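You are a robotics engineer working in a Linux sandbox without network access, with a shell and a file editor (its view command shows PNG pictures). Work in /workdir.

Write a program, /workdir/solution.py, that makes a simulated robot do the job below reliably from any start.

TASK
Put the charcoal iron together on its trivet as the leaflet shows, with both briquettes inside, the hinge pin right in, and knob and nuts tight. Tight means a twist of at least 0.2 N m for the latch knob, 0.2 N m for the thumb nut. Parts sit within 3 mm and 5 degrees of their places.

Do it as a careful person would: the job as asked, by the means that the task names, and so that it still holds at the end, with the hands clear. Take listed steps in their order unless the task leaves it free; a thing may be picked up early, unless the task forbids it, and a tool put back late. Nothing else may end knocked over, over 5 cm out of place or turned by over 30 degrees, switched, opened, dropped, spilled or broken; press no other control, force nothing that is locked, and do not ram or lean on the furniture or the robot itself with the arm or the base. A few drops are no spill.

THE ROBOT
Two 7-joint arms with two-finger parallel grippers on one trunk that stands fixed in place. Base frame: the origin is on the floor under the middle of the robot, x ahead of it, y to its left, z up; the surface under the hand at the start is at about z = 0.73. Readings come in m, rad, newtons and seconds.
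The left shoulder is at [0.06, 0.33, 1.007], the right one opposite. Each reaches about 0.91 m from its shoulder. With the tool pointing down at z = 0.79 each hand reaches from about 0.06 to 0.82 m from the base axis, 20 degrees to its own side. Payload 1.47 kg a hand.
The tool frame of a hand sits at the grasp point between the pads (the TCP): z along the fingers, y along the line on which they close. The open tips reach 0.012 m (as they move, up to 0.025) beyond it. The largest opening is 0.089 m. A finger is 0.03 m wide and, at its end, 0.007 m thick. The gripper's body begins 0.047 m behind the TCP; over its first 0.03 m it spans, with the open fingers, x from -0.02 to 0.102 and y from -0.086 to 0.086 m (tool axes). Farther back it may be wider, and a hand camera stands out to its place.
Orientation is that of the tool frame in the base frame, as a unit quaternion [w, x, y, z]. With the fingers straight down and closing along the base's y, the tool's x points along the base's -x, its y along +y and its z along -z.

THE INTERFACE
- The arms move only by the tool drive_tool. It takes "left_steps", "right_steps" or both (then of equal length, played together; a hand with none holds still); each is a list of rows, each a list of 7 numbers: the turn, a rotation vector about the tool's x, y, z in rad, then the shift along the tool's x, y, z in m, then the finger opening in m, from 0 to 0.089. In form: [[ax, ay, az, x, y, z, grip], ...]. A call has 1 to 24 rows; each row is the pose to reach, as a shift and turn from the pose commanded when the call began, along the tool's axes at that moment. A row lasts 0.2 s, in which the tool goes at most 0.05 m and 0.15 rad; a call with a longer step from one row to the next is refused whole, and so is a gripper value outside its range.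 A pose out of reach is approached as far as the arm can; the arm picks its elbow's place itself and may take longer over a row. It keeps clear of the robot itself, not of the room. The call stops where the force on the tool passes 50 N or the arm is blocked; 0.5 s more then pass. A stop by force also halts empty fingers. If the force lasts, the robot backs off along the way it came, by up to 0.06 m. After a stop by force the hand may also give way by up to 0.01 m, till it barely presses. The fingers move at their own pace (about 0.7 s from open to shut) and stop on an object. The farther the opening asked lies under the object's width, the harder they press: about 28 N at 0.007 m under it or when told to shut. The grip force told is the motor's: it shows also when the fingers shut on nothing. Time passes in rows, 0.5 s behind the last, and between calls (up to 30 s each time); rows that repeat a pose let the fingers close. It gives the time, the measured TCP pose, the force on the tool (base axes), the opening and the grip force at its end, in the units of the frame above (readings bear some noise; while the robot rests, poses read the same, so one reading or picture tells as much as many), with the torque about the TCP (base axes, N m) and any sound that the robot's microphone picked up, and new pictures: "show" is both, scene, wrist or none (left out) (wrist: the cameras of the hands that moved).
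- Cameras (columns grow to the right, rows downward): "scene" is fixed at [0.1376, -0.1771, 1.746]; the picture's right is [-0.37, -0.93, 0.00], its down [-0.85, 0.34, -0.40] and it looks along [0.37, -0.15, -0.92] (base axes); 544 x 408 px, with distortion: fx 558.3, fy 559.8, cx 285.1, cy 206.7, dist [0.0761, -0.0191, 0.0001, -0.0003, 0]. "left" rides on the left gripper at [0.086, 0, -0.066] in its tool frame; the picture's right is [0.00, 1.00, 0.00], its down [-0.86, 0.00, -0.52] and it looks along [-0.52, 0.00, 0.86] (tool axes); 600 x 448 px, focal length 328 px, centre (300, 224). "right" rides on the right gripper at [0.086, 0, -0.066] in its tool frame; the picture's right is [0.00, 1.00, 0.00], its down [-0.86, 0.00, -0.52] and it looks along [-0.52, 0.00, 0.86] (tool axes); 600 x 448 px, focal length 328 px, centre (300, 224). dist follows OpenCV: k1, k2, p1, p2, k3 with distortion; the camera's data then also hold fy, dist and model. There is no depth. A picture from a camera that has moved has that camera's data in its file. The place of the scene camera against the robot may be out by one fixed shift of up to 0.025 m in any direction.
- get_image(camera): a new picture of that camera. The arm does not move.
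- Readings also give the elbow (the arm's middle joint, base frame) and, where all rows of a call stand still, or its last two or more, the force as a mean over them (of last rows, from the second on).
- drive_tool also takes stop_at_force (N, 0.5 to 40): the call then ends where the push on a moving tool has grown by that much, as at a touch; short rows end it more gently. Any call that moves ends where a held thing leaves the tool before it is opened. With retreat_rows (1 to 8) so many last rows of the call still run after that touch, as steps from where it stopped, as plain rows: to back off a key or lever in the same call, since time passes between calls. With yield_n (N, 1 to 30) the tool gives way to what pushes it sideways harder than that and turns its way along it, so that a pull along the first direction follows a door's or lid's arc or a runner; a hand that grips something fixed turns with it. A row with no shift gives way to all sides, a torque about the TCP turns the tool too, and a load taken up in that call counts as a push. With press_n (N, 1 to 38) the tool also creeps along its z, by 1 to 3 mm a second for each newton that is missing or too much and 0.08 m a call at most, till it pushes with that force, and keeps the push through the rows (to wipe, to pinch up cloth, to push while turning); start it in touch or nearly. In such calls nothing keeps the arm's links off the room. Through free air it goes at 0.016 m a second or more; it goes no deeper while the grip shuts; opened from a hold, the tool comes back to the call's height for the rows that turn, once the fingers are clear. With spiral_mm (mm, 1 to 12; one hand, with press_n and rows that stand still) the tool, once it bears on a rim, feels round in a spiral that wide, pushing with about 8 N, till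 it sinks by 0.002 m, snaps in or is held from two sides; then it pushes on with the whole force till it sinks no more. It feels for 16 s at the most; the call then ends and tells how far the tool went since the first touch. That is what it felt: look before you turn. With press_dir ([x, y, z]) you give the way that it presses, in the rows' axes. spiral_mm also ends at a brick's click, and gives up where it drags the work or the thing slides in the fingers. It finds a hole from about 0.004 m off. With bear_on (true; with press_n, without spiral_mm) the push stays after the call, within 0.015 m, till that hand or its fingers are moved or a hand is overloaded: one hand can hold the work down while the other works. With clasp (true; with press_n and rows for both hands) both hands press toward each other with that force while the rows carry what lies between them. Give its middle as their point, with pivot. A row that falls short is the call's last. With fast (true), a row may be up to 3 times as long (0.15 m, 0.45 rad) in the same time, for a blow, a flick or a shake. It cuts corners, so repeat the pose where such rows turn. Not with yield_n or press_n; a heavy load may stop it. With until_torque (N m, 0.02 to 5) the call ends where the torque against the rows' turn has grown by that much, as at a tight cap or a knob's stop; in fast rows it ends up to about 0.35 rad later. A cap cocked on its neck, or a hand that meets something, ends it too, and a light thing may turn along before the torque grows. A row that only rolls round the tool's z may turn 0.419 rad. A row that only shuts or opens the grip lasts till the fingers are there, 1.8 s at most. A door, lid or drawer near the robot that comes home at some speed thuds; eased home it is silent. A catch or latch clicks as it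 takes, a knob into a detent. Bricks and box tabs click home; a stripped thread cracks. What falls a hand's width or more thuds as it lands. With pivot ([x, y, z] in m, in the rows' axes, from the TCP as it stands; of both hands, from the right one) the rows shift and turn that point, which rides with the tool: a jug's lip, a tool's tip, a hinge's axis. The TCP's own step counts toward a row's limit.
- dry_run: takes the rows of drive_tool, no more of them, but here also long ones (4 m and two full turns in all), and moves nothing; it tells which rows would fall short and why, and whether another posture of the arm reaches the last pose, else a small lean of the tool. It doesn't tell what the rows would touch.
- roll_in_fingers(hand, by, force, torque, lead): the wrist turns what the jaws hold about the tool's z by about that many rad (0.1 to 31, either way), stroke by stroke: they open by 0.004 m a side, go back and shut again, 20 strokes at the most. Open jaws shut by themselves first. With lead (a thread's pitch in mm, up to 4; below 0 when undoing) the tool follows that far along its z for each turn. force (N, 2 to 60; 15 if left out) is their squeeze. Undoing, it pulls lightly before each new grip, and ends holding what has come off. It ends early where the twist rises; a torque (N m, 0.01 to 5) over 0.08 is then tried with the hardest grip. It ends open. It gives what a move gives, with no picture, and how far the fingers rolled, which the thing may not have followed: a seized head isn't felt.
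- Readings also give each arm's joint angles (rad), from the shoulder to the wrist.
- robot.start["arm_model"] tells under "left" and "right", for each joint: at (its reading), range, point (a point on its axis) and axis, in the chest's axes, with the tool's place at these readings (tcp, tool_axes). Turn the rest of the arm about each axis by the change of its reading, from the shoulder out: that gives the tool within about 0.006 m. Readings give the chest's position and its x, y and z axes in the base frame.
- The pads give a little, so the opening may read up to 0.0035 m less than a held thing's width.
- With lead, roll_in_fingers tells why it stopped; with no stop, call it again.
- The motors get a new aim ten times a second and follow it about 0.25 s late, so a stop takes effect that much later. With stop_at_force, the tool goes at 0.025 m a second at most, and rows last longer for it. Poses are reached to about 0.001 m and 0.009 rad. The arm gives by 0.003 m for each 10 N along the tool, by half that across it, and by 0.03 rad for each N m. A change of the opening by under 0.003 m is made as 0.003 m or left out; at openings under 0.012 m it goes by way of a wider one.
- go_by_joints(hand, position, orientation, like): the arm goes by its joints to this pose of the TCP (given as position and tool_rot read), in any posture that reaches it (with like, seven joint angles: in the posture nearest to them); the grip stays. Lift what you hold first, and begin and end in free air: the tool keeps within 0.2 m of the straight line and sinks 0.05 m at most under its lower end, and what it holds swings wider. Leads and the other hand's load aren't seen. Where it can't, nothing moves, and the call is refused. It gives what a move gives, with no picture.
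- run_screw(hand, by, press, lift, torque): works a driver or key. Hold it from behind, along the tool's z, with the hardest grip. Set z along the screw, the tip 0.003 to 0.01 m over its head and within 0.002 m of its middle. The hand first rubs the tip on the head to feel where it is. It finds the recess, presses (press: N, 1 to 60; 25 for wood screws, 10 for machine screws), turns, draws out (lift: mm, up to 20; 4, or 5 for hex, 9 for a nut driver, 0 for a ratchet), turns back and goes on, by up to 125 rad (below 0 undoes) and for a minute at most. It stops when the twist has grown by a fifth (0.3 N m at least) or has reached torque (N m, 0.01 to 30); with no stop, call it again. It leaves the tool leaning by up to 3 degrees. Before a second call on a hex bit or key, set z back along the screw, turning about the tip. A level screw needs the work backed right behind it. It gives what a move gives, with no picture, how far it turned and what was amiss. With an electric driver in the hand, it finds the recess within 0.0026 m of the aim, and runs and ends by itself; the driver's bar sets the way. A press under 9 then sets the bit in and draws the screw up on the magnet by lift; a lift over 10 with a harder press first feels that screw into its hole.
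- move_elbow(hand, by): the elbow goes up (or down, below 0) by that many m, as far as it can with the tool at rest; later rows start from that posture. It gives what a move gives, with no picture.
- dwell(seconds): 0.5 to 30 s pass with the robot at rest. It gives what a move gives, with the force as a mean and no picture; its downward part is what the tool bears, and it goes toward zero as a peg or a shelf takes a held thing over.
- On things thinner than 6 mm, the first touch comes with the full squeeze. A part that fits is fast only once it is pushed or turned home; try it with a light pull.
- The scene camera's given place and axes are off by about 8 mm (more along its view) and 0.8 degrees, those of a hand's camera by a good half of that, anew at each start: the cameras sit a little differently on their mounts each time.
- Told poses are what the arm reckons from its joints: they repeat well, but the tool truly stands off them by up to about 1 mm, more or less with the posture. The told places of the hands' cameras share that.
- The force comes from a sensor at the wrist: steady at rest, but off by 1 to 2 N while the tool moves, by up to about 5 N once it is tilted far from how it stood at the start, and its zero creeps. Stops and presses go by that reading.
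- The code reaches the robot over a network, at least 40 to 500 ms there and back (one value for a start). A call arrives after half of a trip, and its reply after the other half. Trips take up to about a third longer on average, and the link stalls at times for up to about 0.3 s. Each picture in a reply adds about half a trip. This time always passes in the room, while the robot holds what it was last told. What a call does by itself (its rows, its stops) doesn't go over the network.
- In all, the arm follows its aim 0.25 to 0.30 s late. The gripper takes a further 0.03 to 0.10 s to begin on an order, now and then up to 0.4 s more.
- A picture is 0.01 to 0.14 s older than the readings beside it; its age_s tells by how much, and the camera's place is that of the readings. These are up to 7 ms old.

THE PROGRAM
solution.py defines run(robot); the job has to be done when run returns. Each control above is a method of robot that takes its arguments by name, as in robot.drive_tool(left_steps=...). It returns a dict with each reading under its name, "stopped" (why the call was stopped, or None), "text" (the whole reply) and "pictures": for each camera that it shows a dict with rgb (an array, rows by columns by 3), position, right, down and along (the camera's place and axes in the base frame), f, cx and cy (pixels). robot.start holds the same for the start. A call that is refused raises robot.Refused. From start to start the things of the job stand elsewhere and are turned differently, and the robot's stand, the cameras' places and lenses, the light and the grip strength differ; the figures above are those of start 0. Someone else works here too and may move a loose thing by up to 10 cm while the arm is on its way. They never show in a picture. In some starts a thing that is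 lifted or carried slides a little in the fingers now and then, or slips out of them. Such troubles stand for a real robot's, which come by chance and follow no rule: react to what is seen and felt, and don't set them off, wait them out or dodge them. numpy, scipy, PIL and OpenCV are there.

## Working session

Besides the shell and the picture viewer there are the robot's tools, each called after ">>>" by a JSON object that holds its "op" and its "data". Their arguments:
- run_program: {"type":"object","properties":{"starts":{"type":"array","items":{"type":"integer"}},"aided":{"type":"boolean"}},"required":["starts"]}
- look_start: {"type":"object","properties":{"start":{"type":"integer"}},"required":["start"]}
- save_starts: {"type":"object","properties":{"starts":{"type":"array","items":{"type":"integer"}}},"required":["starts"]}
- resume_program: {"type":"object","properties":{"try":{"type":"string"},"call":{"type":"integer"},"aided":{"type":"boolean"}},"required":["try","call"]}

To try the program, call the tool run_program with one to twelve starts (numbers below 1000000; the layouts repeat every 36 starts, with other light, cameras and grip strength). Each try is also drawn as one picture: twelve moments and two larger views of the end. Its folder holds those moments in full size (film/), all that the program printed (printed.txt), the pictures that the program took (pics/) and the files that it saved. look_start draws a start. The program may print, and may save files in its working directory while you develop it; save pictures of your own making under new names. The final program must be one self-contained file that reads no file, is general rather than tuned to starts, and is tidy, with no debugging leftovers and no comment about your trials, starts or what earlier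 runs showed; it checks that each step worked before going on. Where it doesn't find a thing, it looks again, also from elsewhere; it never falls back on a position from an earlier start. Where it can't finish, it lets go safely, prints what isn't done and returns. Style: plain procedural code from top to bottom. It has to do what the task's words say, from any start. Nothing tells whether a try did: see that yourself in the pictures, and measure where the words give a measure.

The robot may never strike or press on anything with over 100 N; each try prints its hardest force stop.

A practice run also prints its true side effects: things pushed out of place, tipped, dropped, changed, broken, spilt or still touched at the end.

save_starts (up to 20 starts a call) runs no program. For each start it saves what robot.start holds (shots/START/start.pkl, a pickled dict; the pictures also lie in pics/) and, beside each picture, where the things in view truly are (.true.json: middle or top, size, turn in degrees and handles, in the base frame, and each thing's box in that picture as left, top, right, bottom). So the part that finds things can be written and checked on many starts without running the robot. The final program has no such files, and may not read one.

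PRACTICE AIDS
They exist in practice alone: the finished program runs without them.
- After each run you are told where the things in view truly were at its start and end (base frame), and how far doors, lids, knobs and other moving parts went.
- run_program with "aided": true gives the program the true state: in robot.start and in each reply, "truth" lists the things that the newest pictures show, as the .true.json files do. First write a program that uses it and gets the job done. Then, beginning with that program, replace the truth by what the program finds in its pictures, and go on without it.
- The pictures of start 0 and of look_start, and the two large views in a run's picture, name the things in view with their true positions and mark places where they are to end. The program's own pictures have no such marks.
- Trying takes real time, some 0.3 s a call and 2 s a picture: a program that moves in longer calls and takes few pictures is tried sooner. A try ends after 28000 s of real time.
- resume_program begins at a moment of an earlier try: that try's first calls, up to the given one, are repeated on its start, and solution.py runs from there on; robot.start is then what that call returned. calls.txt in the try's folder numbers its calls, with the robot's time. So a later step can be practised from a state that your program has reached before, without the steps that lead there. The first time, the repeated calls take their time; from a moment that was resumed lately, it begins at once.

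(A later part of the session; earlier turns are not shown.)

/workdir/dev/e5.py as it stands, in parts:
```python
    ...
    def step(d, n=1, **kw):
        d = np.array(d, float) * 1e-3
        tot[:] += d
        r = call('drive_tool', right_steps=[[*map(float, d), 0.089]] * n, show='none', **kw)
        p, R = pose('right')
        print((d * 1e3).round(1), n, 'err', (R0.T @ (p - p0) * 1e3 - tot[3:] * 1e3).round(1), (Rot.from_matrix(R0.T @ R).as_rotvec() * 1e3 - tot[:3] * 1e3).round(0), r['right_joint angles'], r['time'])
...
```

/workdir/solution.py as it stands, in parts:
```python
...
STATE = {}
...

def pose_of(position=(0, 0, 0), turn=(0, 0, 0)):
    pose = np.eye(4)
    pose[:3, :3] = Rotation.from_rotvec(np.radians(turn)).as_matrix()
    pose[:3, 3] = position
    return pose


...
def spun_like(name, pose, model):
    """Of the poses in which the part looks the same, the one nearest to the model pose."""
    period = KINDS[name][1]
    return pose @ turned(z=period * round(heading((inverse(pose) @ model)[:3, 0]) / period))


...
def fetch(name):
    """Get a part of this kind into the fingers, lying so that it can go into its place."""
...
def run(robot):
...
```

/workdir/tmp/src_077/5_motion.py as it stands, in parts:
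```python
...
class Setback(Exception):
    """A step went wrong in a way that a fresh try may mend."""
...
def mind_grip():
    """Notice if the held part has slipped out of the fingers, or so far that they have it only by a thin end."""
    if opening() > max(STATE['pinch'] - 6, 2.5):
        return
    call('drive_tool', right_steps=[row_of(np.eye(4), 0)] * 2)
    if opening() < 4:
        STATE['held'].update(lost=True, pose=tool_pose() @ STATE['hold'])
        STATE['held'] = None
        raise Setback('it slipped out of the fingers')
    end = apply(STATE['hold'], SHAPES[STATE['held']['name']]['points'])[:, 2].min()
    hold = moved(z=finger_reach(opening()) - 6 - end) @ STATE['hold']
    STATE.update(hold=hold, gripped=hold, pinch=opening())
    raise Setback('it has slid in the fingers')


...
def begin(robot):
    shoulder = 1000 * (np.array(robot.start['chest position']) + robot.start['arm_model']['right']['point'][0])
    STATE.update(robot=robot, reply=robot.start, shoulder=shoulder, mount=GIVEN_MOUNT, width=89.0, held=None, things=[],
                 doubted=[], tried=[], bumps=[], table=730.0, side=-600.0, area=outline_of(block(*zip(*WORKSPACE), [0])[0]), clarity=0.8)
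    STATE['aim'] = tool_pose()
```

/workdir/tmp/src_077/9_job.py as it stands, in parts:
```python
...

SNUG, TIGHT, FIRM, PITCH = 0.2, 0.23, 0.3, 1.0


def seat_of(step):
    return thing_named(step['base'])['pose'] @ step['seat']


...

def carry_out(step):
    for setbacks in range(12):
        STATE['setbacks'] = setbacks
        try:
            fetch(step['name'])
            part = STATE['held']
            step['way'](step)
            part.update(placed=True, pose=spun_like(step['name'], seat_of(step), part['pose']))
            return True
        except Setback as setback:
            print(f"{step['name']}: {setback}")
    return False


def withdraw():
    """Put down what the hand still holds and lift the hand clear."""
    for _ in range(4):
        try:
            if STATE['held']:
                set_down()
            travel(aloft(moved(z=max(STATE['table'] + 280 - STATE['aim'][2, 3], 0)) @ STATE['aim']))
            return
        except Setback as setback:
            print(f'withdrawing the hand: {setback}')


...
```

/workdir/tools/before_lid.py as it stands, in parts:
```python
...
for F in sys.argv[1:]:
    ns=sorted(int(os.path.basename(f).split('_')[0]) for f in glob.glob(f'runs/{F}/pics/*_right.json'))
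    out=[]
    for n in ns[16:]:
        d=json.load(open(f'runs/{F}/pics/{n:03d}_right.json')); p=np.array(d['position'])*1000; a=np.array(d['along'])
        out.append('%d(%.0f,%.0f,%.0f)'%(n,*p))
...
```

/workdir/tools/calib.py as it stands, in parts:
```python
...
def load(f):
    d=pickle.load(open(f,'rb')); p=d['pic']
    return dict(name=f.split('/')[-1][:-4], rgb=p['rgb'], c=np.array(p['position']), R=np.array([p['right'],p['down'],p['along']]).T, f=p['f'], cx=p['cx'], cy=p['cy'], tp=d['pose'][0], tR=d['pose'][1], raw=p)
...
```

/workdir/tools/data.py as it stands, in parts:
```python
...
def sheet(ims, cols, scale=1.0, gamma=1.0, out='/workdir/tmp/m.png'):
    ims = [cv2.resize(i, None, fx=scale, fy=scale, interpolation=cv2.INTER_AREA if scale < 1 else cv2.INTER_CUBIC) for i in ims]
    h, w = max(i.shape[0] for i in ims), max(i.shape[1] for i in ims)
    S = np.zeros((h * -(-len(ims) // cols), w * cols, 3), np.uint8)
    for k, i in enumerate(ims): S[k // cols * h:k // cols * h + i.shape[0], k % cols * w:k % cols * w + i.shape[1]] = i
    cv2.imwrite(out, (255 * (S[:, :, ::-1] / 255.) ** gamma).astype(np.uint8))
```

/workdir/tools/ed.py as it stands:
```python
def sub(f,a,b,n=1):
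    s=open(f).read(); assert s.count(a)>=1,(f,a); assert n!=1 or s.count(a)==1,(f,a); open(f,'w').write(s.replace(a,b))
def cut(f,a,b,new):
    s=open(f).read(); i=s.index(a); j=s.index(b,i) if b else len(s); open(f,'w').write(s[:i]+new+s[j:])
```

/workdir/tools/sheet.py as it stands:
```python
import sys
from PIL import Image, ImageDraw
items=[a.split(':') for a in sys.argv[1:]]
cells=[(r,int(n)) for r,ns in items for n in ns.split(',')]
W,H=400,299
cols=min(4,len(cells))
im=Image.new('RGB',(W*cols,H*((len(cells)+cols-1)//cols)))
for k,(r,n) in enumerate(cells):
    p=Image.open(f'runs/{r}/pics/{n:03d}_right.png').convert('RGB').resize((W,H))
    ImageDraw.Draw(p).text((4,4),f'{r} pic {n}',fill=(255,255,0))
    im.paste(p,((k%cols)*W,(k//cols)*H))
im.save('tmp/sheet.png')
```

View /workdir/tmp/sheet.png

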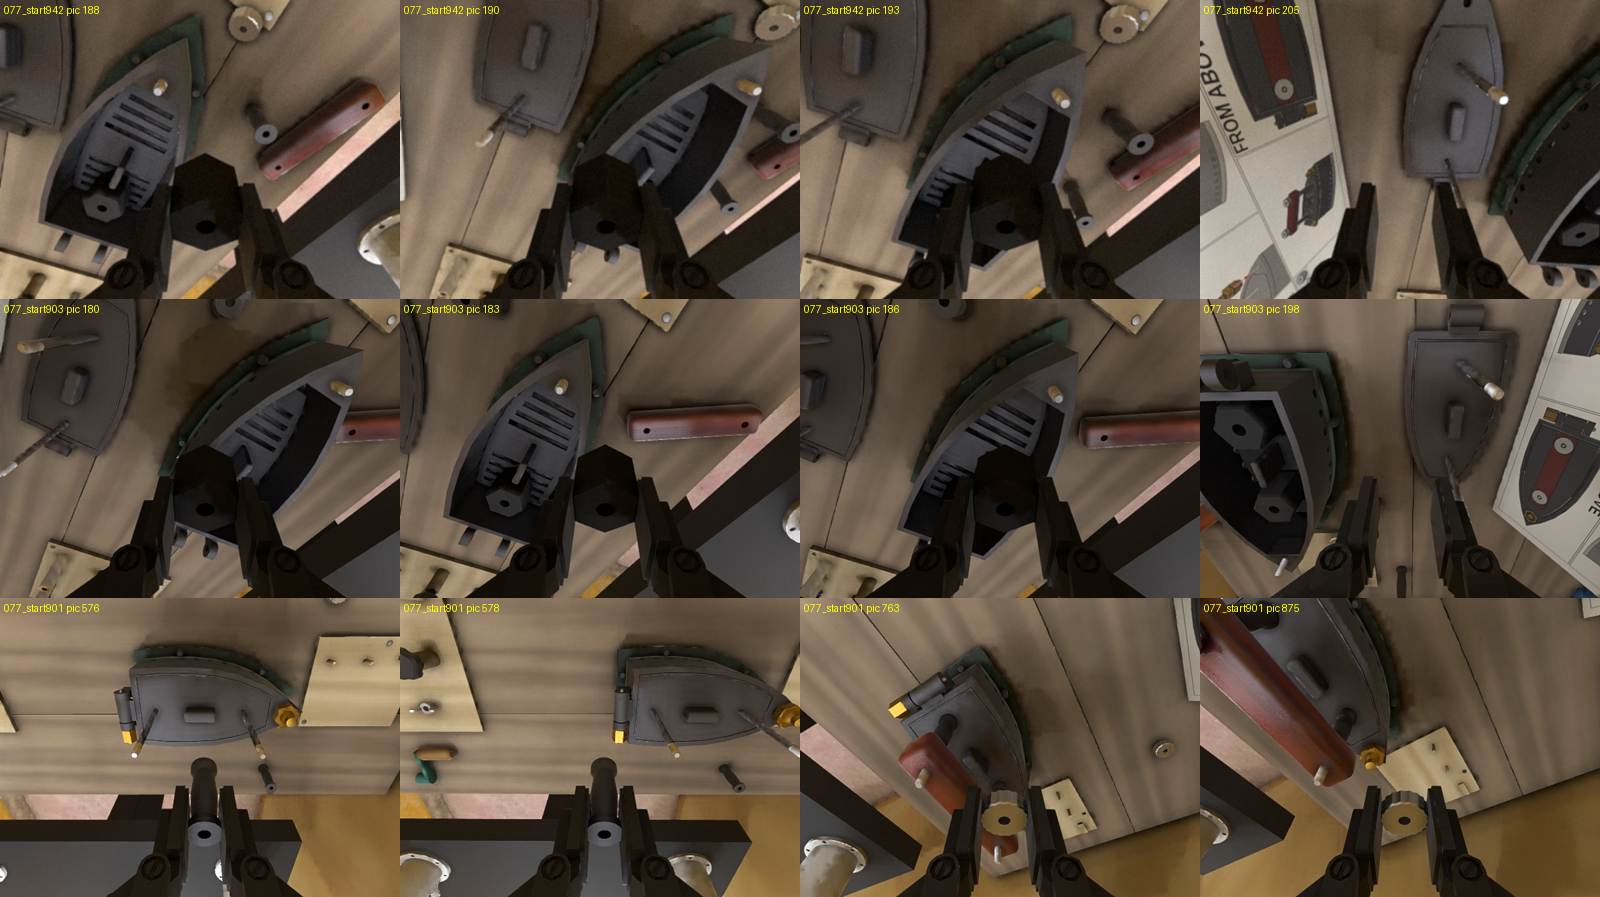

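```bash
cd /workdir && python3 - <<'EOF'
import sys; sys.path.insert(0,'tools')
from ed import *
sub('src/5_motion.py',"""        STATE['held'] = None
        raise Setback('it slipped out of the fingers')""","""        STATE.update(held=None, slips=STATE['slips'] + 1)
        raise Setback('it slipped out of the fingers')""")
sub('src/5_motion.py',"held=None, things=[],\n","held=None, slips=0, things=[],\n")
cut('src/9_job.py',"def carry_out(step):","def withdraw():",'''def carry_out(step):
    """Try a step till it works; a part that slips out of the fingers earns a further try."""
    STATE.update(setbacks=0, slips=0)
    while STATE['setbacks'] < TRIES + min(STATE['slips'], TRIES):
        try:
            fetch(step['name'])
            part = STATE['held']
            step['way'](step)
            part.update(placed=True, pose=spun_like(step['name'], seat_of(step), part['pose']))
            return True
        except Setback as setback:
            print(f"{step['name']}: {setback}")
            STATE['setbacks'] += 1
    return False


''')
sub('src/9_job.py',"SNUG, TIGHT, FIRM, PITCH = 0.2, 0.23, 0.3, 1.0\n","SNUG, TIGHT, FIRM, PITCH = 0.2, 0.23, 0.3, 1.0\nTRIES = 12\n")
EOF
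python3 tools/build.py && cp solution.py tmp/final_078.py && rm -rf tmp/src_078 && cp -r src tmp/src_078 && diff tmp/final_077.py solution.py; md5sum solution.py; python3 -m pyflakes solution.py 2>&1 | head; grep -n "open(\|pickle\|truth\|/workdir" solution.py
```

```text
584c584
<         STATE['held'] = None
---
>         STATE.update(held=None, slips=STATE['slips'] + 1)
667c667
<     STATE.update(robot=robot, reply=robot.start, shoulder=shoulder, mount=GIVEN_MOUNT, width=89.0, held=None, things=[],
---
>     STATE.update(robot=robot, reply=robot.start, shoulder=shoulder, mount=GIVEN_MOUNT, width=89.0, held=None, slips=0, things=[],
1532a1533
> TRIES = 12
1757,1758c1758,1760
<     for setbacks in range(12):
<         STATE['setbacks'] = setbacks
---
>     """Try a step till it works; a part that slips out of the fingers earns a further try."""
>     STATE.update(setbacks=0, slips=0)
>     while STATE['setbacks'] < TRIES + min(STATE['slips'], TRIES):
1766a1769
>             STATE['setbacks'] += 1
03df64f4b6cc1072840f63fcf81cf9fc  solution.py
python3.13: No module named pyflakes
```

>>> {"op": "run_program", "data": {"starts": [909,910,911,912,913,914]}}

```text
start 909: the program ran to its end; ended at 1262 s after 614 calls; force stops 0; side effects: none; picture: runs/078_start909/film.png
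truly, at the start (base frame, m): fire grate middle [0.469, -0.085, 0.754], turned -67.0 degrees; charcoal briquette middle [0.358, -0.06, 0.748], turned 53.0 degrees; charcoal briquette middle [0.324, -0.275, 0.748], turned -114.0 degrees; iron lid middle [0.632, -0.302, 0.783], turned -93.0 degrees; hinge pin middle [0.538, -0.57, 0.746], turned -90.0 degrees; handle pillar middle [0.345, -0.329, 0.758], turned -47.0 degrees; handle pillar middle [0.405, -0.359, 0.758], turned 150.0 degrees; wooden handle middle [0.367, -0.476, 0.743], turned 66.0 degrees; latch knob middle [0.415, -0.592, 0.745], turned 157.0 degrees; thumb nut middle [0.504, -0.462, 0.745], turned -89.0 degrees; thumb nut middle [0.555, -0.479, 0.745], turned 61.0 degrees; pressure screw middle [0.555, 0.065, 0.767], turned -90.0 degrees; wing nut middle [0.485, 0.095, 0.749], turned -90.0 degrees; spacer tube middle [0.63, 0.05, 0.764], turned -90.0 degrees; crank middle [0.372, 0.13, 0.741], turned 0.0 degrees; spacer tube middle [0.63, 0.1, 0.764], turned -90.0 degrees
truly, at the end (base frame, m): fire grate middle [0.51, -0.285, 0.783], turned -90.0 degrees; charcoal briquette middle [0.51, -0.237, 0.788], turned -30.0 degrees; iron lid middle [0.509, -0.293, 0.866], turned -90.0 degrees; hinge pin middle [0.502, -0.194, 0.822], turned -90.0 degrees; handle pillar middle [0.509, -0.23, 0.852], turned -49.0 degrees; handle pillar middle [0.509, -0.33, 0.852], turned -178.0 degrees; wooden handle middle [0.51, -0.279, 0.893], turned -90.0 degrees; latch knob middle [0.509, -0.376, 0.839], turned 108.0 degrees; thumb nut middle [0.51, -0.23, 0.913], turned 1.0 degrees; thumb nut middle [0.509, -0.33, 0.913], turned -175.0 degrees; charcoal iron body middle [0.51, -0.292, 0.791], turned -90.0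 degrees; upper roller middle [0.374, 0.44, 0.759], turned -180.0 degrees; lower roller middle [0.454, 0.426, 0.759], turned -180.0 degrees; leaflet middle [0.809, -0.207, 0.863], turned -93.0 degrees; wing nut middle [0.485, 0.18, 0.749], turned -90.0 degrees; crank middle [0.372, 0.13, 0.741], turned 0.0 degrees
done

start 910: the program ran to its end; ended at 1164 s after 619 calls; force stops 0; side effects: none; picture: runs/078_start910/film.png
truly, at the start (base frame, m): fire grate middle [0.462, -0.141, 0.754], turned -153.0 degrees; charcoal briquette middle [0.286, -0.081, 0.748], turned -85.0 degrees; charcoal briquette middle [0.29, -0.166, 0.748], turned 95.0 degrees; iron lid middle [0.528, -0.348, 0.783], turned -93.0 degrees; hinge pin middle [0.437, -0.62, 0.746], turned -90.0 degrees; handle pillar middle [0.251, -0.515, 0.758], turned 104.0 degrees; handle pillar middle [0.275, -0.474, 0.758], turned 121.0 degrees; wooden handle middle [0.277, -0.315, 0.743], turned -52.0 degrees; latch knob middle [0.424, -0.559, 0.753], turned -103.0 degrees; thumb nut middle [0.327, -0.468, 0.737], turned -156.0 degrees; thumb nut middle [0.374, -0.562, 0.745], turned 35.0 degrees; pressure screw middle [0.455, 0.015, 0.767], turned -90.0 degrees; charcoal iron body middle [0.41, -0.343, 0.791], turned -90.0 degrees; wing nut middle [0.385, 0.045, 0.749], turned -90.0 degrees; spacer tube middle [0.53, 0.0, 0.764], turned -90.0 degrees; spacer tube middle [0.53, 0.05, 0.764], turned -90.0 degrees
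truly, at the end (base frame, m): fire grate middle [0.411, -0.335, 0.783], turned -90.0 degrees; charcoal briquette middle [0.411, -0.369, 0.788], turned -150.0 degrees; charcoal briquette middle [0.411, -0.287, 0.788], turned -30.0 degrees; iron lid middle [0.411, -0.343, 0.866], turned -91.0 degrees; hinge pin middle [0.403, -0.244, 0.822], turned -90.0 degrees; handle pillar middle [0.412, -0.28, 0.852], turned 77.0 degrees; handle pillar middle [0.41, -0.38, 0.852], turned 157.0 degrees; wooden handle middle [0.411, -0.33, 0.893], turned -91.0 degrees; latch knob middle [0.41, -0.426, 0.839], turned 168.0 degrees; thumb nut middle [0.411, -0.28, 0.913], turned 26.0 degrees; thumb nut middle [0.41, -0.38, 0.913], turned 80.0 degrees; charcoal iron body middle [0.41, -0.343, 0.791], turned -90.0 degrees; lower roller middle [0.354, 0.375, 0.759], turned 180.0 degrees; upper roller middle [0.274, 0.39, 0.759], turned 180.0 degrees; wing nut middle [0.385, 0.13, 0.749], turned -90.0 degrees; thick washer middle [0.465, 0.145, 0.749], turned -90.0 degrees
nut: it isn't where it was
done

start 911: the program ran to its end; ended at 1303 s after 715 calls; force stops 0; side effects: none; picture: runs/078_start911/film.png
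truly, at the start (base frame, m): fire grate middle [0.636, -0.044, 0.754], turned 83.0 degrees; charcoal briquette middle [0.443, -0.02, 0.748], turned 74.0 degrees; charcoal briquette middle [0.492, -0.126, 0.748], turned 112.0 degrees; iron lid middle [0.75, -0.267, 0.783], turned -106.0 degrees; hinge pin middle [0.637, -0.52, 0.746], turned -90.0 degrees; handle pillar middle [0.591, -0.436, 0.766], turned -87.0 degrees; handle pillar middle [0.427, -0.558, 0.758], turned -37.0 degrees; wooden handle middle [0.513, -0.376, 0.743], turned -95.0 degrees; latch knob middle [0.475, -0.52, 0.745], turned -29.0 degrees; thumb nut middle [0.646, -0.477, 0.745], turned -137.0 degrees; thumb nut middle [0.72, -0.534, 0.737], turned 42.0 degrees; pressure screw middle [0.655, 0.115, 0.767], turned -90.0 degrees; charcoal iron body middle [0.61, -0.243, 0.791], turned -90.0 degrees; wing nut middle [0.585, 0.145, 0.749], turned -90.0 degrees; crank middle [0.472, 0.18, 0.741], turned 0.0 degrees; spacer tube middle [0.73, 0.1, 0.764], turned -90.0 degrees
truly, at the end (base frame, m): fire grate middle [0.61, -0.236, 0.783], turned -91.0 degrees; charcoal briquette middle [0.61, -0.269, 0.788], turned 29.0 degrees; charcoal briquette middle [0.611, -0.187, 0.788], turned 29.0 degrees; iron lid middle [0.61, -0.243, 0.866], turned -91.0 degrees; hinge pin middle [0.603, -0.144, 0.822], turned -91.0 degrees; handle pillar middle [0.612, -0.18, 0.852], turned -68.0 degrees; handle pillar middle [0.609, -0.28, 0.852], turned -115.0 degrees; wooden handle middle [0.611, -0.23, 0.893], turned -91.0 degrees; latch knob middle [0.609, -0.326, 0.839], turned -131.0 degrees; thumb nut middle [0.611, -0.18, 0.913], turned -176.0 degrees; thumb nut middle [0.61, -0.28, 0.913], turned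 17.0 degrees; charcoal iron body middle [0.61, -0.243, 0.791], turned -91.0 degrees; upper roller middle [0.474, 0.49, 0.759], turned 180.0 degrees; leaflet middle [0.957, -0.173, 0.863], turned -94.0 degrees; crank middle [0.472, 0.18, 0.741], turned 0.0 degrees; lower roller middle [0.554, 0.475, 0.759], turned 180.0 degrees
done

start 912: the program ran to its end; ended at 1272 s after 637 calls; force stops 0; side effects: none; picture: runs/078_start912/film.png
truly, at the start (base frame, m): fire grate middle [0.582, -0.122, 0.754], turned 82.0 degrees; charcoal briquette middle [0.478, -0.14, 0.748], turned 81.0 degrees; charcoal briquette middle [0.443, -0.072, 0.748], turned 75.0 degrees; iron lid middle [0.713, -0.324, 0.783], turned -91.0 degrees; hinge pin middle [0.587, -0.62, 0.746], turned -90.0 degrees; handle pillar middle [0.699, -0.489, 0.758], turned -18.0 degrees; handle pillar middle [0.48, -0.441, 0.758], turned 23.0 degrees; wooden handle middle [0.398, -0.556, 0.743], turned 94.0 degrees; latch knob middle [0.566, -0.554, 0.753], turned -101.0 degrees; thumb nut middle [0.566, -0.496, 0.745], turned 59.0 degrees; thumb nut middle [0.516, -0.552, 0.745], turned -81.0 degrees; pressure screw middle [0.605, 0.015, 0.767], turned -90.0 degrees; wing nut middle [0.535, 0.045, 0.749], turned -90.0 degrees; crank middle [0.422, 0.08, 0.741], turned 0.0 degrees; wing nut middle [0.535, 0.13, 0.749], turned -90.0 degrees; thick washer middle [0.615, 0.085, 0.749], turned -90.0 degrees
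truly, at the end (base frame, m): fire grate middle [0.56, -0.336, 0.783], turned -91.0 degrees; charcoal briquette middle [0.559, -0.287, 0.788], turned -30.0 degrees; charcoal briquette middle [0.56, -0.369, 0.788], turned 30.0 degrees; iron lid middle [0.56, -0.344, 0.866], turned -91.0 degrees; hinge pin middle [0.552, -0.245, 0.822], turned -91.0 degrees; handle pillar middle [0.561, -0.281, 0.852], turned -79.0 degrees; handle pillar middle [0.56, -0.381, 0.852], turned 36.0 degrees; wooden handle middle [0.561, -0.331, 0.893], turned 89.0 degrees; latch knob middle [0.559, -0.426, 0.839], turned 169.0 degrees; thumb nut middle [0.56, -0.281, 0.913], turned 179.0 degrees; thumb nut middle [0.559, -0.381, 0.913], turned -7.0 degrees; charcoal iron body middle [0.559, -0.343, 0.791], turned -90.0 degrees; upper roller middle [0.424, 0.39, 0.759], turned 180.0 degrees; lower roller middle [0.504, 0.375, 0.759], turned 180.0 degrees; leaflet middle [0.903, -0.304, 0.863], turned -93.0 degrees
done

start 913: the program ran to its end; ended at 1417 s after 690 calls; force stops 0; side effects: none; picture: runs/078_start913/film.png
truly, at the start (base frame, m): fire grate middle [0.616, -0.039, 0.754], turned -81.0 degrees; charcoal briquette middle [0.416, 0.015, 0.748], turned 102.0 degrees; charcoal briquette middle [0.41, -0.088, 0.748], turned 101.0 degrees; iron lid middle [0.683, -0.264, 0.783], turned -96.0 degrees; hinge pin middle [0.587, -0.52, 0.746], turned -90.0 degrees; handle pillar middle [0.702, -0.482, 0.758], turned -108.0 degrees; handle pillar middle [0.435, -0.452, 0.758], turned 137.0 degrees; wooden handle middle [0.452, -0.21, 0.743], turned 62.0 degrees; latch knob middle [0.41, -0.579, 0.745], turned -156.0 degrees; thumb nut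 middle [0.56, -0.384, 0.745], turned -179.0 degrees; thumb nut middle [0.525, -0.451, 0.745], turned -52.0 degrees; charcoal iron body middle [0.56, -0.243, 0.791], turned -90.0 degrees; pressure screw middle [0.605, 0.115, 0.767], turned -90.0 degrees; wing nut middle [0.535, 0.145, 0.749], turned -90.0 degrees; crank middle [0.422, 0.18, 0.741], turned 0.0 degrees; spacer tube middle [0.68, 0.1, 0.764], turned -90.0 degrees
truly, at the end (base frame, m): fire grate middle [0.56, -0.235, 0.783], turned -91.0 degrees; charcoal briquette middle [0.56, -0.269, 0.788], turned 30.0 degrees; charcoal briquette middle [0.56, -0.186, 0.788], turned 30.0 degrees; iron lid middle [0.56, -0.243, 0.866], turned -91.0 degrees; hinge pin middle [0.553, -0.144, 0.822], turned -91.0 degrees; handle pillar middle [0.561, -0.181, 0.852], turned 171.0 degrees; handle pillar middle [0.56, -0.281, 0.852], turned 156.0 degrees; wooden handle middle [0.561, -0.23, 0.893], turned -90.0 degrees; latch knob middle [0.559, -0.326, 0.839], turned 50.0 degrees; thumb nut middle [0.56, -0.281, 0.913], turned -62.0 degrees; thumb nut middle [0.561, -0.181, 0.913], turned -8.0 degrees; charcoal iron body middle [0.56, -0.243, 0.791], turned -91.0 degrees; crank middle [0.422, 0.18, 0.741], turned 0.0 degrees; wing nut middle [0.535, 0.23, 0.749], turned -90.0 degrees; leaflet middle [0.916, -0.126, 0.863], turned -93.0 degrees; wing nut middle [0.535, 0.145, 0.749], turned -90.0 degrees
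done

start 914: the program ran to its end; ended at 1275 s after 650 calls; force stops 0; side effects: none; picture: runs/078_start914/film.png
truly, at the start (base frame, m): fire grate middle [0.529, -0.087, 0.754], turned -165.0 degrees; charcoal briquette middle [0.358, -0.018, 0.748], turned 61.0 degrees; charcoal briquette middle [0.332, -0.113, 0.748], turned 152.0 degrees; iron lid middle [0.582, -0.289, 0.783], turned -91.0 degrees; hinge pin middle [0.488, -0.57, 0.746], turned -90.0 degrees; handle pillar middle [0.285, -0.39, 0.758], turned 41.0 degrees; handle pillar middle [0.342, -0.541, 0.758], turned -3.0 degrees; wooden handle middle [0.535, -0.625, 0.743], turned -9.0 degrees; latch knob middle [0.421, -0.495, 0.753], turned -112.0 degrees; thumb nut middle [0.438, -0.443, 0.745], turned 1.0 degrees; thumb nut middle [0.572, -0.461, 0.737], turned 110.0 degrees; pressure screw middle [0.505, 0.065, 0.767], turned -90.0 degrees; charcoal iron body middle [0.46, -0.293, 0.791], turned -90.0 degrees; spacer tube middle [0.58, 0.05, 0.764], turned -90.0 degrees; wing nut middle [0.435, 0.095, 0.749], turned -90.0 degrees; spacer tube middle [0.58, 0.1, 0.764], turned -90.0 degrees
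truly, at the end (base frame, m): fire grate middle [0.46, -0.285, 0.783], turned -91.0 degrees; charcoal briquette middle [0.459, -0.319, 0.788], turned 30.0 degrees; iron lid middle [0.46, -0.293, 0.866], turned -91.0 degrees; handle pillar middle [0.459, -0.331, 0.852], turned 68.0 degrees; handle pillar middle [0.461, -0.231, 0.852], turned 21.0 degrees; wooden handle middle [0.459, -0.281, 0.893], turned -91.0 degrees; latch knob middle [0.459, -0.376, 0.839], turned -132.0 degrees; thumb nut middle [0.46, -0.23, 0.913], turned 131.0 degrees; thumb nut middle [0.459, -0.33, 0.913], turned -135.0 degrees; charcoal iron body middle [0.46, -0.293, 0.791], turned -90.0 degrees; lower roller middle [0.404, 0.426, 0.759], turned -180.0 degrees; wing nut middle [0.435, 0.18, 0.749], turned -90.0 degrees; thick washer middle [0.515, 0.195, 0.749], turned -90.0 degrees; leaflet middle [0.791, -0.151, 0.863], turned -93.0 degrees; crank middle [0.322, 0.13, 0.741], turned 0.0 degrees; coil spring middle [0.58, 0.2, 0.753], turned -90.0 degrees
done
```

```bash
cd /workdir && md5sum solution.py && cat > tools/inside.py <<'EOF'
"""python3 tools/inside.py RUN:bodyx,bodyy ... -> tmp/sheet.png: last briquette hover, first lid look, first pillar hover (pin)"""
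import sys, json, glob, os, subprocess, numpy as np
args=[]
for a in sys.argv[1:]:
    F,xy=a.split(':'); bx,by=map(float,xy.split(','))
    ns=sorted(int(os.path.basename(f).split('_')[0]) for f in glob.glob(f'runs/{F}/pics/*_right.json'))[16:]
    P={n:np.array(json.load(open(f'runs/{F}/pics/{n:03d}_right.json'))['position'])*1000 for n in ns}
    near=lambda n,d:np.linalg.norm(P[n][:2]-(bx+d[0],by+d[1]))
    last=[n for n in ns if near(n,(-3,-127))<9 and 950<P[n][2]<972]
    k=ns.index(last[-1]); after=[n for n in ns[k:k+3] if near(n,(44,-100))<9]; k2=ns.index(after[-1])
    pil=[n for n in ns if near(n,(87,10))<9 and 1053<P[n][2]<1066]
    args.append(f'{F}:{last[-1]},{ns[k2+1]},{ns[k2+2]},{pil[0]}')
print(args); subprocess.run(['python3','tools/sheet.py',*args])
EOF
python3 tools/inside.py 078_start909:510,-293 078_start914:460,-293 077_start942:460,-293
```

```text
03df64f4b6cc1072840f63fcf81cf9fc  solution.py
['078_start909:133,150,154,410', '078_start914:132,146,151,377', '077_start942:188,205,208,456']
```

View /workdir/tmp/sheet.png

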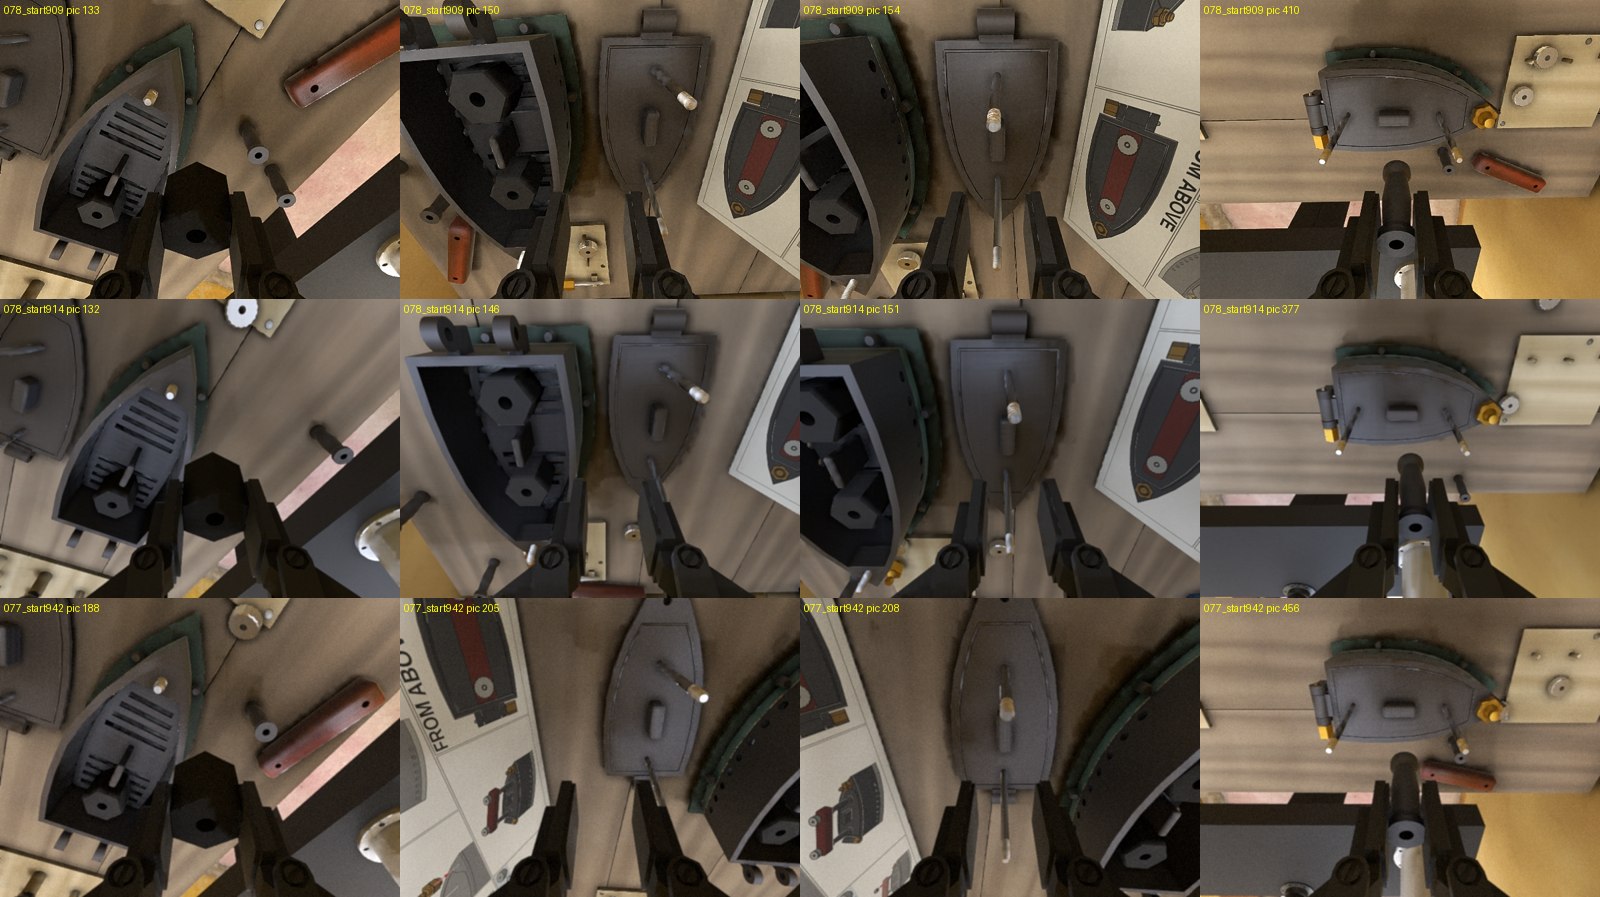

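>>> {"op": "run_program", "data": {"starts": [915,916,917,918,944,1069]}}

```text
start 915: the program ran to its end; ended at 1106 s after 630 calls; force stops 0; side effects: none; picture: runs/079_start915/film.png
truly, at the start (base frame, m): fire grate middle [0.432, -0.037, 0.754], turned 93.0 degrees; charcoal briquette middle [0.282, 0.036, 0.748], turned -77.0 degrees; charcoal briquette middle [0.254, -0.158, 0.748], turned 160.0 degrees; iron lid middle [0.54, -0.243, 0.783], turned -90.0 degrees; hinge pin middle [0.437, -0.52, 0.746], turned -90.0 degrees; handle pillar middle [0.583, -0.385, 0.758], turned 44.0 degrees; handle pillar middle [0.307, -0.5, 0.758], turned 103.0 degrees; wooden handle middle [0.271, -0.29, 0.743], turned 66.0 degrees; latch knob middle [0.368, -0.501, 0.753], turned -136.0 degrees; thumb nut middle [0.548, -0.461, 0.737], turned 85.0 degrees; thumb nut middle [0.417, -0.465, 0.745], turned -83.0 degrees; pressure screw middle [0.455, 0.115, 0.767], turned -90.0 degrees; charcoal iron body middle [0.41, -0.243, 0.791], turned -90.0 degrees; spacer tube middle [0.53, 0.1, 0.764], turned -90.0 degrees; wing nut middle [0.385, 0.145, 0.749], turned -90.0 degrees; spacer tube middle [0.53, 0.15, 0.764], turned -90.0 degrees
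truly, at the end (base frame, m): fire grate middle [0.41, -0.236, 0.783], turned -91.0 degrees; charcoal briquette middle [0.41, -0.187, 0.788], turned -151.0 degrees; iron lid middle [0.41, -0.243, 0.866], turned -91.0 degrees; hinge pin middle [0.403, -0.144, 0.822], turned -91.0 degrees; handle pillar middle [0.409, -0.28, 0.852], turned -50.0 degrees; handle pillar middle [0.41, -0.18, 0.852], turned 112.0 degrees; wooden handle middle [0.41, -0.23, 0.893], turned -91.0 degrees; latch knob middle [0.409, -0.326, 0.839], turned 169.0 degrees; thumb nut middle [0.411, -0.181, 0.913], turned 64.0 degrees; thumb nut middle [0.409, -0.28, 0.913], turned -33.0 degrees; charcoal iron body middle [0.41, -0.243, 0.791], turned -91.0 degrees; lower roller middle [0.354, 0.475, 0.759], turned 180.0 degrees; wing nut middle [0.385, 0.23, 0.749], turned -90.0 degrees; upper roller middle [0.274, 0.49, 0.759], turned 180.0 degrees; thick washer middle [0.465, 0.245, 0.749], turned -90.0 degrees; crank middle [0.272, 0.18, 0.741], turned 0.0 degrees
done

start 916: the program ran to its end; ended at 1583 s after 792 calls; force stops 0; side effects: none; picture: runs/079_start916/film.png
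truly, at the start (base frame, m): fire grate middle [0.43, -0.136, 0.754], turned -90.0 degrees; charcoal briquette middle [0.276, -0.067, 0.748], turned -66.0 degrees; charcoal briquette middle [0.262, -0.234, 0.748], turned -112.0 degrees; iron lid middle [0.555, -0.386, 0.783], turned -93.0 degrees; hinge pin middle [0.437, -0.62, 0.746], turned -90.0 degrees; handle pillar middle [0.533, -0.224, 0.758], turned -20.0 degrees; handle pillar middle [0.649, -0.46, 0.758], turned 22.0 degrees; wooden handle middle [0.28, -0.452, 0.743], turned 113.0 degrees; latch knob middle [0.363, -0.672, 0.741], turned -149.0 degrees; thumb nut middle [0.397, -0.556, 0.745], turned -172.0 degrees; thumb nut middle [0.5, -0.556, 0.737], turned 35.0 degrees; pressure screw middle [0.455, 0.015, 0.767], turned -90.0 degrees; wing nut middle [0.385, 0.045, 0.749], turned -90.0 degrees; spacer tube middle [0.53, 0.0, 0.764], turned -90.0 degrees; charcoal iron body middle [0.41, -0.343, 0.791], turned -90.0 degrees; spacer tube middle [0.53, 0.05, 0.764], turned -90.0 degrees
truly, at the end (base frame, m): fire grate middle [0.41, -0.335, 0.783], turned -90.0 degrees; charcoal briquette middle [0.409, -0.368, 0.788], turned -91.0 degrees; charcoal briquette middle [0.41, -0.286, 0.788], turned -91.0 degrees; iron lid middle [0.41, -0.342, 0.866], turned -91.0 degrees; hinge pin middle [0.403, -0.244, 0.822], turned -91.0 degrees; handle pillar middle [0.411, -0.28, 0.852], turned 23.0 degrees; handle pillar middle [0.41, -0.38, 0.852], turned -66.0 degrees; wooden handle middle [0.411, -0.33, 0.893], turned 89.0 degrees; latch knob middle [0.409, -0.426, 0.839], turned -11.0 degrees; thumb nut middle [0.41, -0.38, 0.913], turned -102.0 degrees; thumb nut middle [0.411, -0.28, 0.913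], turned 79.0 degrees; charcoal iron body middle [0.41, -0.343, 0.791], turned -91.0 degrees; lower roller middle [0.354, 0.375, 0.759], turned 180.0 degrees; wing nut middle [0.385, 0.13, 0.749], turned -90.0 degrees; thick washer middle [0.465, 0.145, 0.749], turned -90.0 degrees; coil spring middle [0.53, 0.15, 0.753], turned -90.0 degrees
briquette: it isn't where it was
knob: it isn't where it was
done

start 917: the program ran to its end; ended at 1932 s after 952 calls; force stops 0; side effects: none; picture: runs/079_start917/film.png
truly, at the start (base frame, m): fire grate middle [0.593, -0.001, 0.754], turned 165.0 degrees; charcoal briquette middle [0.439, 0.077, 0.748], turned 88.0 degrees; charcoal briquette middle [0.447, -0.134, 0.748], turned -128.0 degrees; iron lid middle [0.69, -0.193, 0.783], turned -90.0 degrees; hinge pin middle [0.587, -0.47, 0.746], turned -90.0 degrees; handle pillar middle [0.701, -0.395, 0.758], turned -96.0 degrees; handle pillar middle [0.673, -0.335, 0.758], turned 32.0 degrees; wooden handle middle [0.423, -0.366, 0.743], turned -101.0 degrees; latch knob middle [0.4, -0.522, 0.745], turned -121.0 degrees; thumb nut middle [0.567, -0.367, 0.745], turned -122.0 degrees; thumb nut middle [0.481, -0.311, 0.737], turned 9.0 degrees; charcoal iron body middle [0.56, -0.193, 0.791], turned -90.0 degrees; pressure screw middle [0.605, 0.165, 0.767], turned -90.0 degrees; wing nut middle [0.535, 0.195, 0.749], turned -90.0 degrees; spacer tube middle [0.68, 0.15, 0.764], turned -90.0 degrees; crank middle [0.422, 0.23, 0.741], turned 0.0 degrees
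truly, at the end (base frame, m): fire grate middle [0.56, -0.186, 0.783], turned -90.0 degrees; charcoal briquette middle [0.559, -0.219, 0.788], turned 30.0 degrees; charcoal briquette middle [0.56, -0.137, 0.788], turned -150.0 degrees; iron lid middle [0.56, -0.193, 0.866], turned -91.0 degrees; handle pillar middle [0.559, -0.231, 0.852], turned -171.0 degrees; handle pillar middle [0.561, -0.131, 0.852], turned -69.0 degrees; wooden handle middle [0.56, -0.18, 0.893], turned 89.0 degrees; latch knob middle [0.559, -0.276, 0.839], turned 49.0 degrees; thumb nut middle [0.559, -0.231, 0.913], turned -52.0 degrees; thumb nut middle [0.56, -0.131, 0.913], turned 82.0 degrees; charcoal iron body middle [0.559, -0.193, 0.791], turned -90.0 degrees; crank middle [0.422, 0.23, 0.741], turned 0.0 degrees; leaflet middle [0.9, -0.162, 0.863], turned -95.0 degrees; upper roller middle [0.424, 0.54, 0.759], turned 180.0 degrees; wing nut middle [0.535, 0.28, 0.749], turned -90.0 degrees; lower roller middle [0.504, 0.525, 0.759], turned 180.0 degrees
knob: it isn't where it was
knob: it slipped out of the fingers
knob: it slipped out of the fingers
pillar: it has slid in the fingers
pillar: the hand met something on its way down
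pillar: it isn't where it was
done

start 918: the program ran to its end; ended at 1744 s after 826 calls; force stops 0; side effects: none; picture: runs/079_start918/film.png
truly, at the start (base frame, m): fire grate middle [0.287, -0.346, 0.754], turned 84.0 degrees; charcoal briquette middle [0.333, -0.126, 0.748], turned -154.0 degrees; charcoal briquette middle [0.266, -0.188, 0.748], turned 113.0 degrees; iron lid middle [0.543, -0.384, 0.783], turned 96.0 degrees; hinge pin middle [0.438, -0.67, 0.746], turned -90.0 degrees; handle pillar middle [0.259, -0.628, 0.758], turned 0.0 degrees; handle pillar middle [0.532, -0.597, 0.758], turned 67.0 degrees; wooden handle middle [0.275, -0.498, 0.743], turned 152.0 degrees; latch knob middle [0.354, -0.666, 0.753], turned -127.0 degrees; thumb nut middle [0.385, -0.56, 0.745], turned -90.0 degrees; thumb nut middle [0.434, -0.608, 0.745], turned 114.0 degrees; pressure screw middle [0.455, -0.035, 0.767], turned -90.0 degrees; spacer tube middle [0.53, 0.0, 0.764], turned -90.0 degrees; spacer tube middle [0.53, -0.05, 0.764], turned -90.0 degrees; thick washer middle [0.465, 0.035, 0.749], turned -90.0 degrees; coil spring middle [0.53, 0.05, 0.753], turned -90.0 degrees
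truly, at the end (base frame, m): iron lid middle [0.411, -0.392, 0.866], turned -90.0 degrees; hinge pin middle [0.403, -0.293, 0.822], turned -87.0 degrees; handle pillar middle [0.411, -0.43, 0.852], turned 97.0 degrees; handle pillar middle [0.412, -0.329, 0.852], turned -24.0 degrees; wooden handle middle [0.412, -0.38, 0.893], turned 90.0 degrees; latch knob middle [0.41, -0.475, 0.839], turned 169.0 degrees; thumb nut middle [0.411, -0.43, 0.913], turned -64.0 degrees; thumb nut middle [0.412, -0.33, 0.913], turned 159.0 degrees; charcoal iron body middle [0.41, -0.392, 0.791], turned -90.0 degrees; lower roller middle [0.354, 0.326, 0.759], turned -180.0 degrees; leaflet middle [0.733, -0.411, 0.863], turned -88.0 degrees; wing nut middle [0.385, 0.08, 0.749], turned -90.0 degrees; thick washer middle [0.465, 0.095, 0.749], turned -90.0 degrees
pin: it has slid in the fingers
pillar: it slipped out of the fingers
nut: it isn't where it was
nut: it isn't where it was
nut: it isn't where it was
done

start 944: the program ran to its end; ended at 1393 s after 683 calls; force stops 0; side effects: none; picture: runs/079_start944/film.png
truly, at the start (base frame, m): fire grate middle [0.6, -0.112, 0.754], turned 172.0 degrees; charcoal briquette middle [0.353, 0.034, 0.748], turned 13.0 degrees; charcoal briquette middle [0.427, -0.122, 0.748], turned 60.0 degrees; iron lid middle [0.66, -0.355, 0.783], turned -86.0 degrees; hinge pin middle [0.537, -0.57, 0.746], turned -90.0 degrees; handle pillar middle [0.375, -0.326, 0.758], turned 22.0 degrees; handle pillar middle [0.348, -0.518, 0.758], turned 49.0 degrees; wooden handle middle [0.382, -0.599, 0.743], turned -145.0 degrees; latch knob middle [0.48, -0.497, 0.753], turned -102.0 degrees; thumb nut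 middle [0.462, -0.43, 0.739], turned -98.0 degrees; thumb nut middle [0.403, -0.47, 0.737], turned 176.0 degrees; charcoal iron body middle [0.51, -0.293, 0.791], turned -90.0 degrees; pressure screw middle [0.555, 0.065, 0.767], turned -90.0 degrees; wing nut middle [0.485, 0.095, 0.749], turned -90.0 degrees; crank middle [0.372, 0.13, 0.741], turned 0.0 degrees; spacer tube middle [0.63, 0.05, 0.764], turned -90.0 degrees
truly, at the end (base frame, m): fire grate middle [0.51, -0.285, 0.783], turned -90.0 degrees; charcoal briquette middle [0.51, -0.236, 0.788], turned -30.0 degrees; charcoal briquette middle [0.509, -0.318, 0.788], turned 30.0 degrees; iron lid middle [0.51, -0.292, 0.866], turned -90.0 degrees; hinge pin middle [0.502, -0.194, 0.822], turned -90.0 degrees; handle pillar middle [0.51, -0.33, 0.852], turned 21.0 degrees; handle pillar middle [0.511, -0.23, 0.852], turned 83.0 degrees; wooden handle middle [0.51, -0.28, 0.893], turned 90.0 degrees; latch knob middle [0.509, -0.376, 0.839], turned 169.0 degrees; thumb nut middle [0.51, -0.33, 0.913], turned 75.0 degrees; thumb nut middle [0.51, -0.23, 0.913], turned -121.0 degrees; charcoal iron body middle [0.509, -0.293, 0.791], turned -91.0 degrees; upper roller middle [0.374, 0.44, 0.759], turned 180.0 degrees; lower roller middle [0.454, 0.425, 0.759], turned 180.0 degrees; leaflet middle [0.844, -0.194, 0.863], turned -87.0 degrees; wing nut middle [0.485, 0.18, 0.749], turned -90.0 degrees
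briquette: the fingers didn't close on it
briquette: it isn't where it was
nut: the hand met something
done

start 1069: the program ran to its end; ended at 1273 s after 674 calls; force stops 0; side effects: none; picture: runs/079_start1069/film.png
truly, at the start (base frame, m): fire grate middle [0.557, -0.091, 0.754], turned -3.0 degrees; charcoal briquette middle [0.418, -0.041, 0.748], turned 34.0 degrees; charcoal briquette middle [0.389, -0.17, 0.748], turned 133.0 degrees; iron lid middle [0.657, -0.376, 0.783], turned 104.0 degrees; hinge pin middle [0.538, -0.57, 0.746], turned -90.0 degrees; handle pillar middle [0.375, -0.313, 0.758], turned 139.0 degrees; handle pillar middle [0.487, -0.619, 0.758], turned -74.0 degrees; wooden handle middle [0.341, -0.483, 0.743], turned -101.0 degrees; latch knob middle [0.411, -0.554, 0.741], turned 32.0 degrees; thumb nut middle [0.409, -0.413, 0.737], turned -36.0 degrees; thumb nut middle [0.414, -0.468, 0.737], turned 101.0 degrees; pressure screw middle [0.555, 0.065, 0.767], turned -90.0 degrees; wing nut middle [0.485, 0.095, 0.749], turned -90.0 degrees; charcoal iron body middle [0.51, -0.293, 0.791], turned -90.0 degrees; crank middle [0.372, 0.13, 0.741], turned 0.0 degrees; spacer tube middle [0.63, 0.05, 0.764], turned -90.0 degrees
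truly, at the end (base frame, m): fire grate middle [0.51, -0.286, 0.783], turned -90.0 degrees; charcoal briquette middle [0.51, -0.319, 0.788], turned -30.0 degrees; charcoal briquette middle [0.51, -0.236, 0.788], turned 30.0 degrees; iron lid middle [0.51, -0.293, 0.866], turned -90.0 degrees; hinge pin middle [0.502, -0.194, 0.822], turned -90.0 degrees; handle pillar middle [0.51, -0.23, 0.852], turned 140.0 degrees; handle pillar middle [0.509, -0.33, 0.852], turned -157.0 degrees; wooden handle middle [0.51, -0.28, 0.893], turned 90.0 degrees; latch knob middle [0.509, -0.376, 0.839], turned 108.0 degrees; thumb nut middle [0.509, -0.33, 0.913], turned 21.0 degrees; thumb nut middle [0.51, -0.23, 0.913], turned 172.0 degrees; charcoal iron body middle [0.509, -0.293, 0.791], turned -90.0 degrees; lower roller middle [0.454, 0.426, 0.759], turned -180.0 degrees; leaflet middle [0.859, -0.203, 0.863], turned -92.0 degrees; wing nut middle [0.485, 0.18, 0.749], turned -90.0 degrees; crank middle [0.372, 0.13, 0.741], turned 0.0 degrees
done
```

```bash
cd /workdir && python3 tools/inside.py 079_start915:410,-243 079_start917:560,-193 079_start918:410,-393
```

```text
['079_start915:146,163,167,390', '079_start917:144,161,164,713', '079_start918:177,192,195,455']
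```

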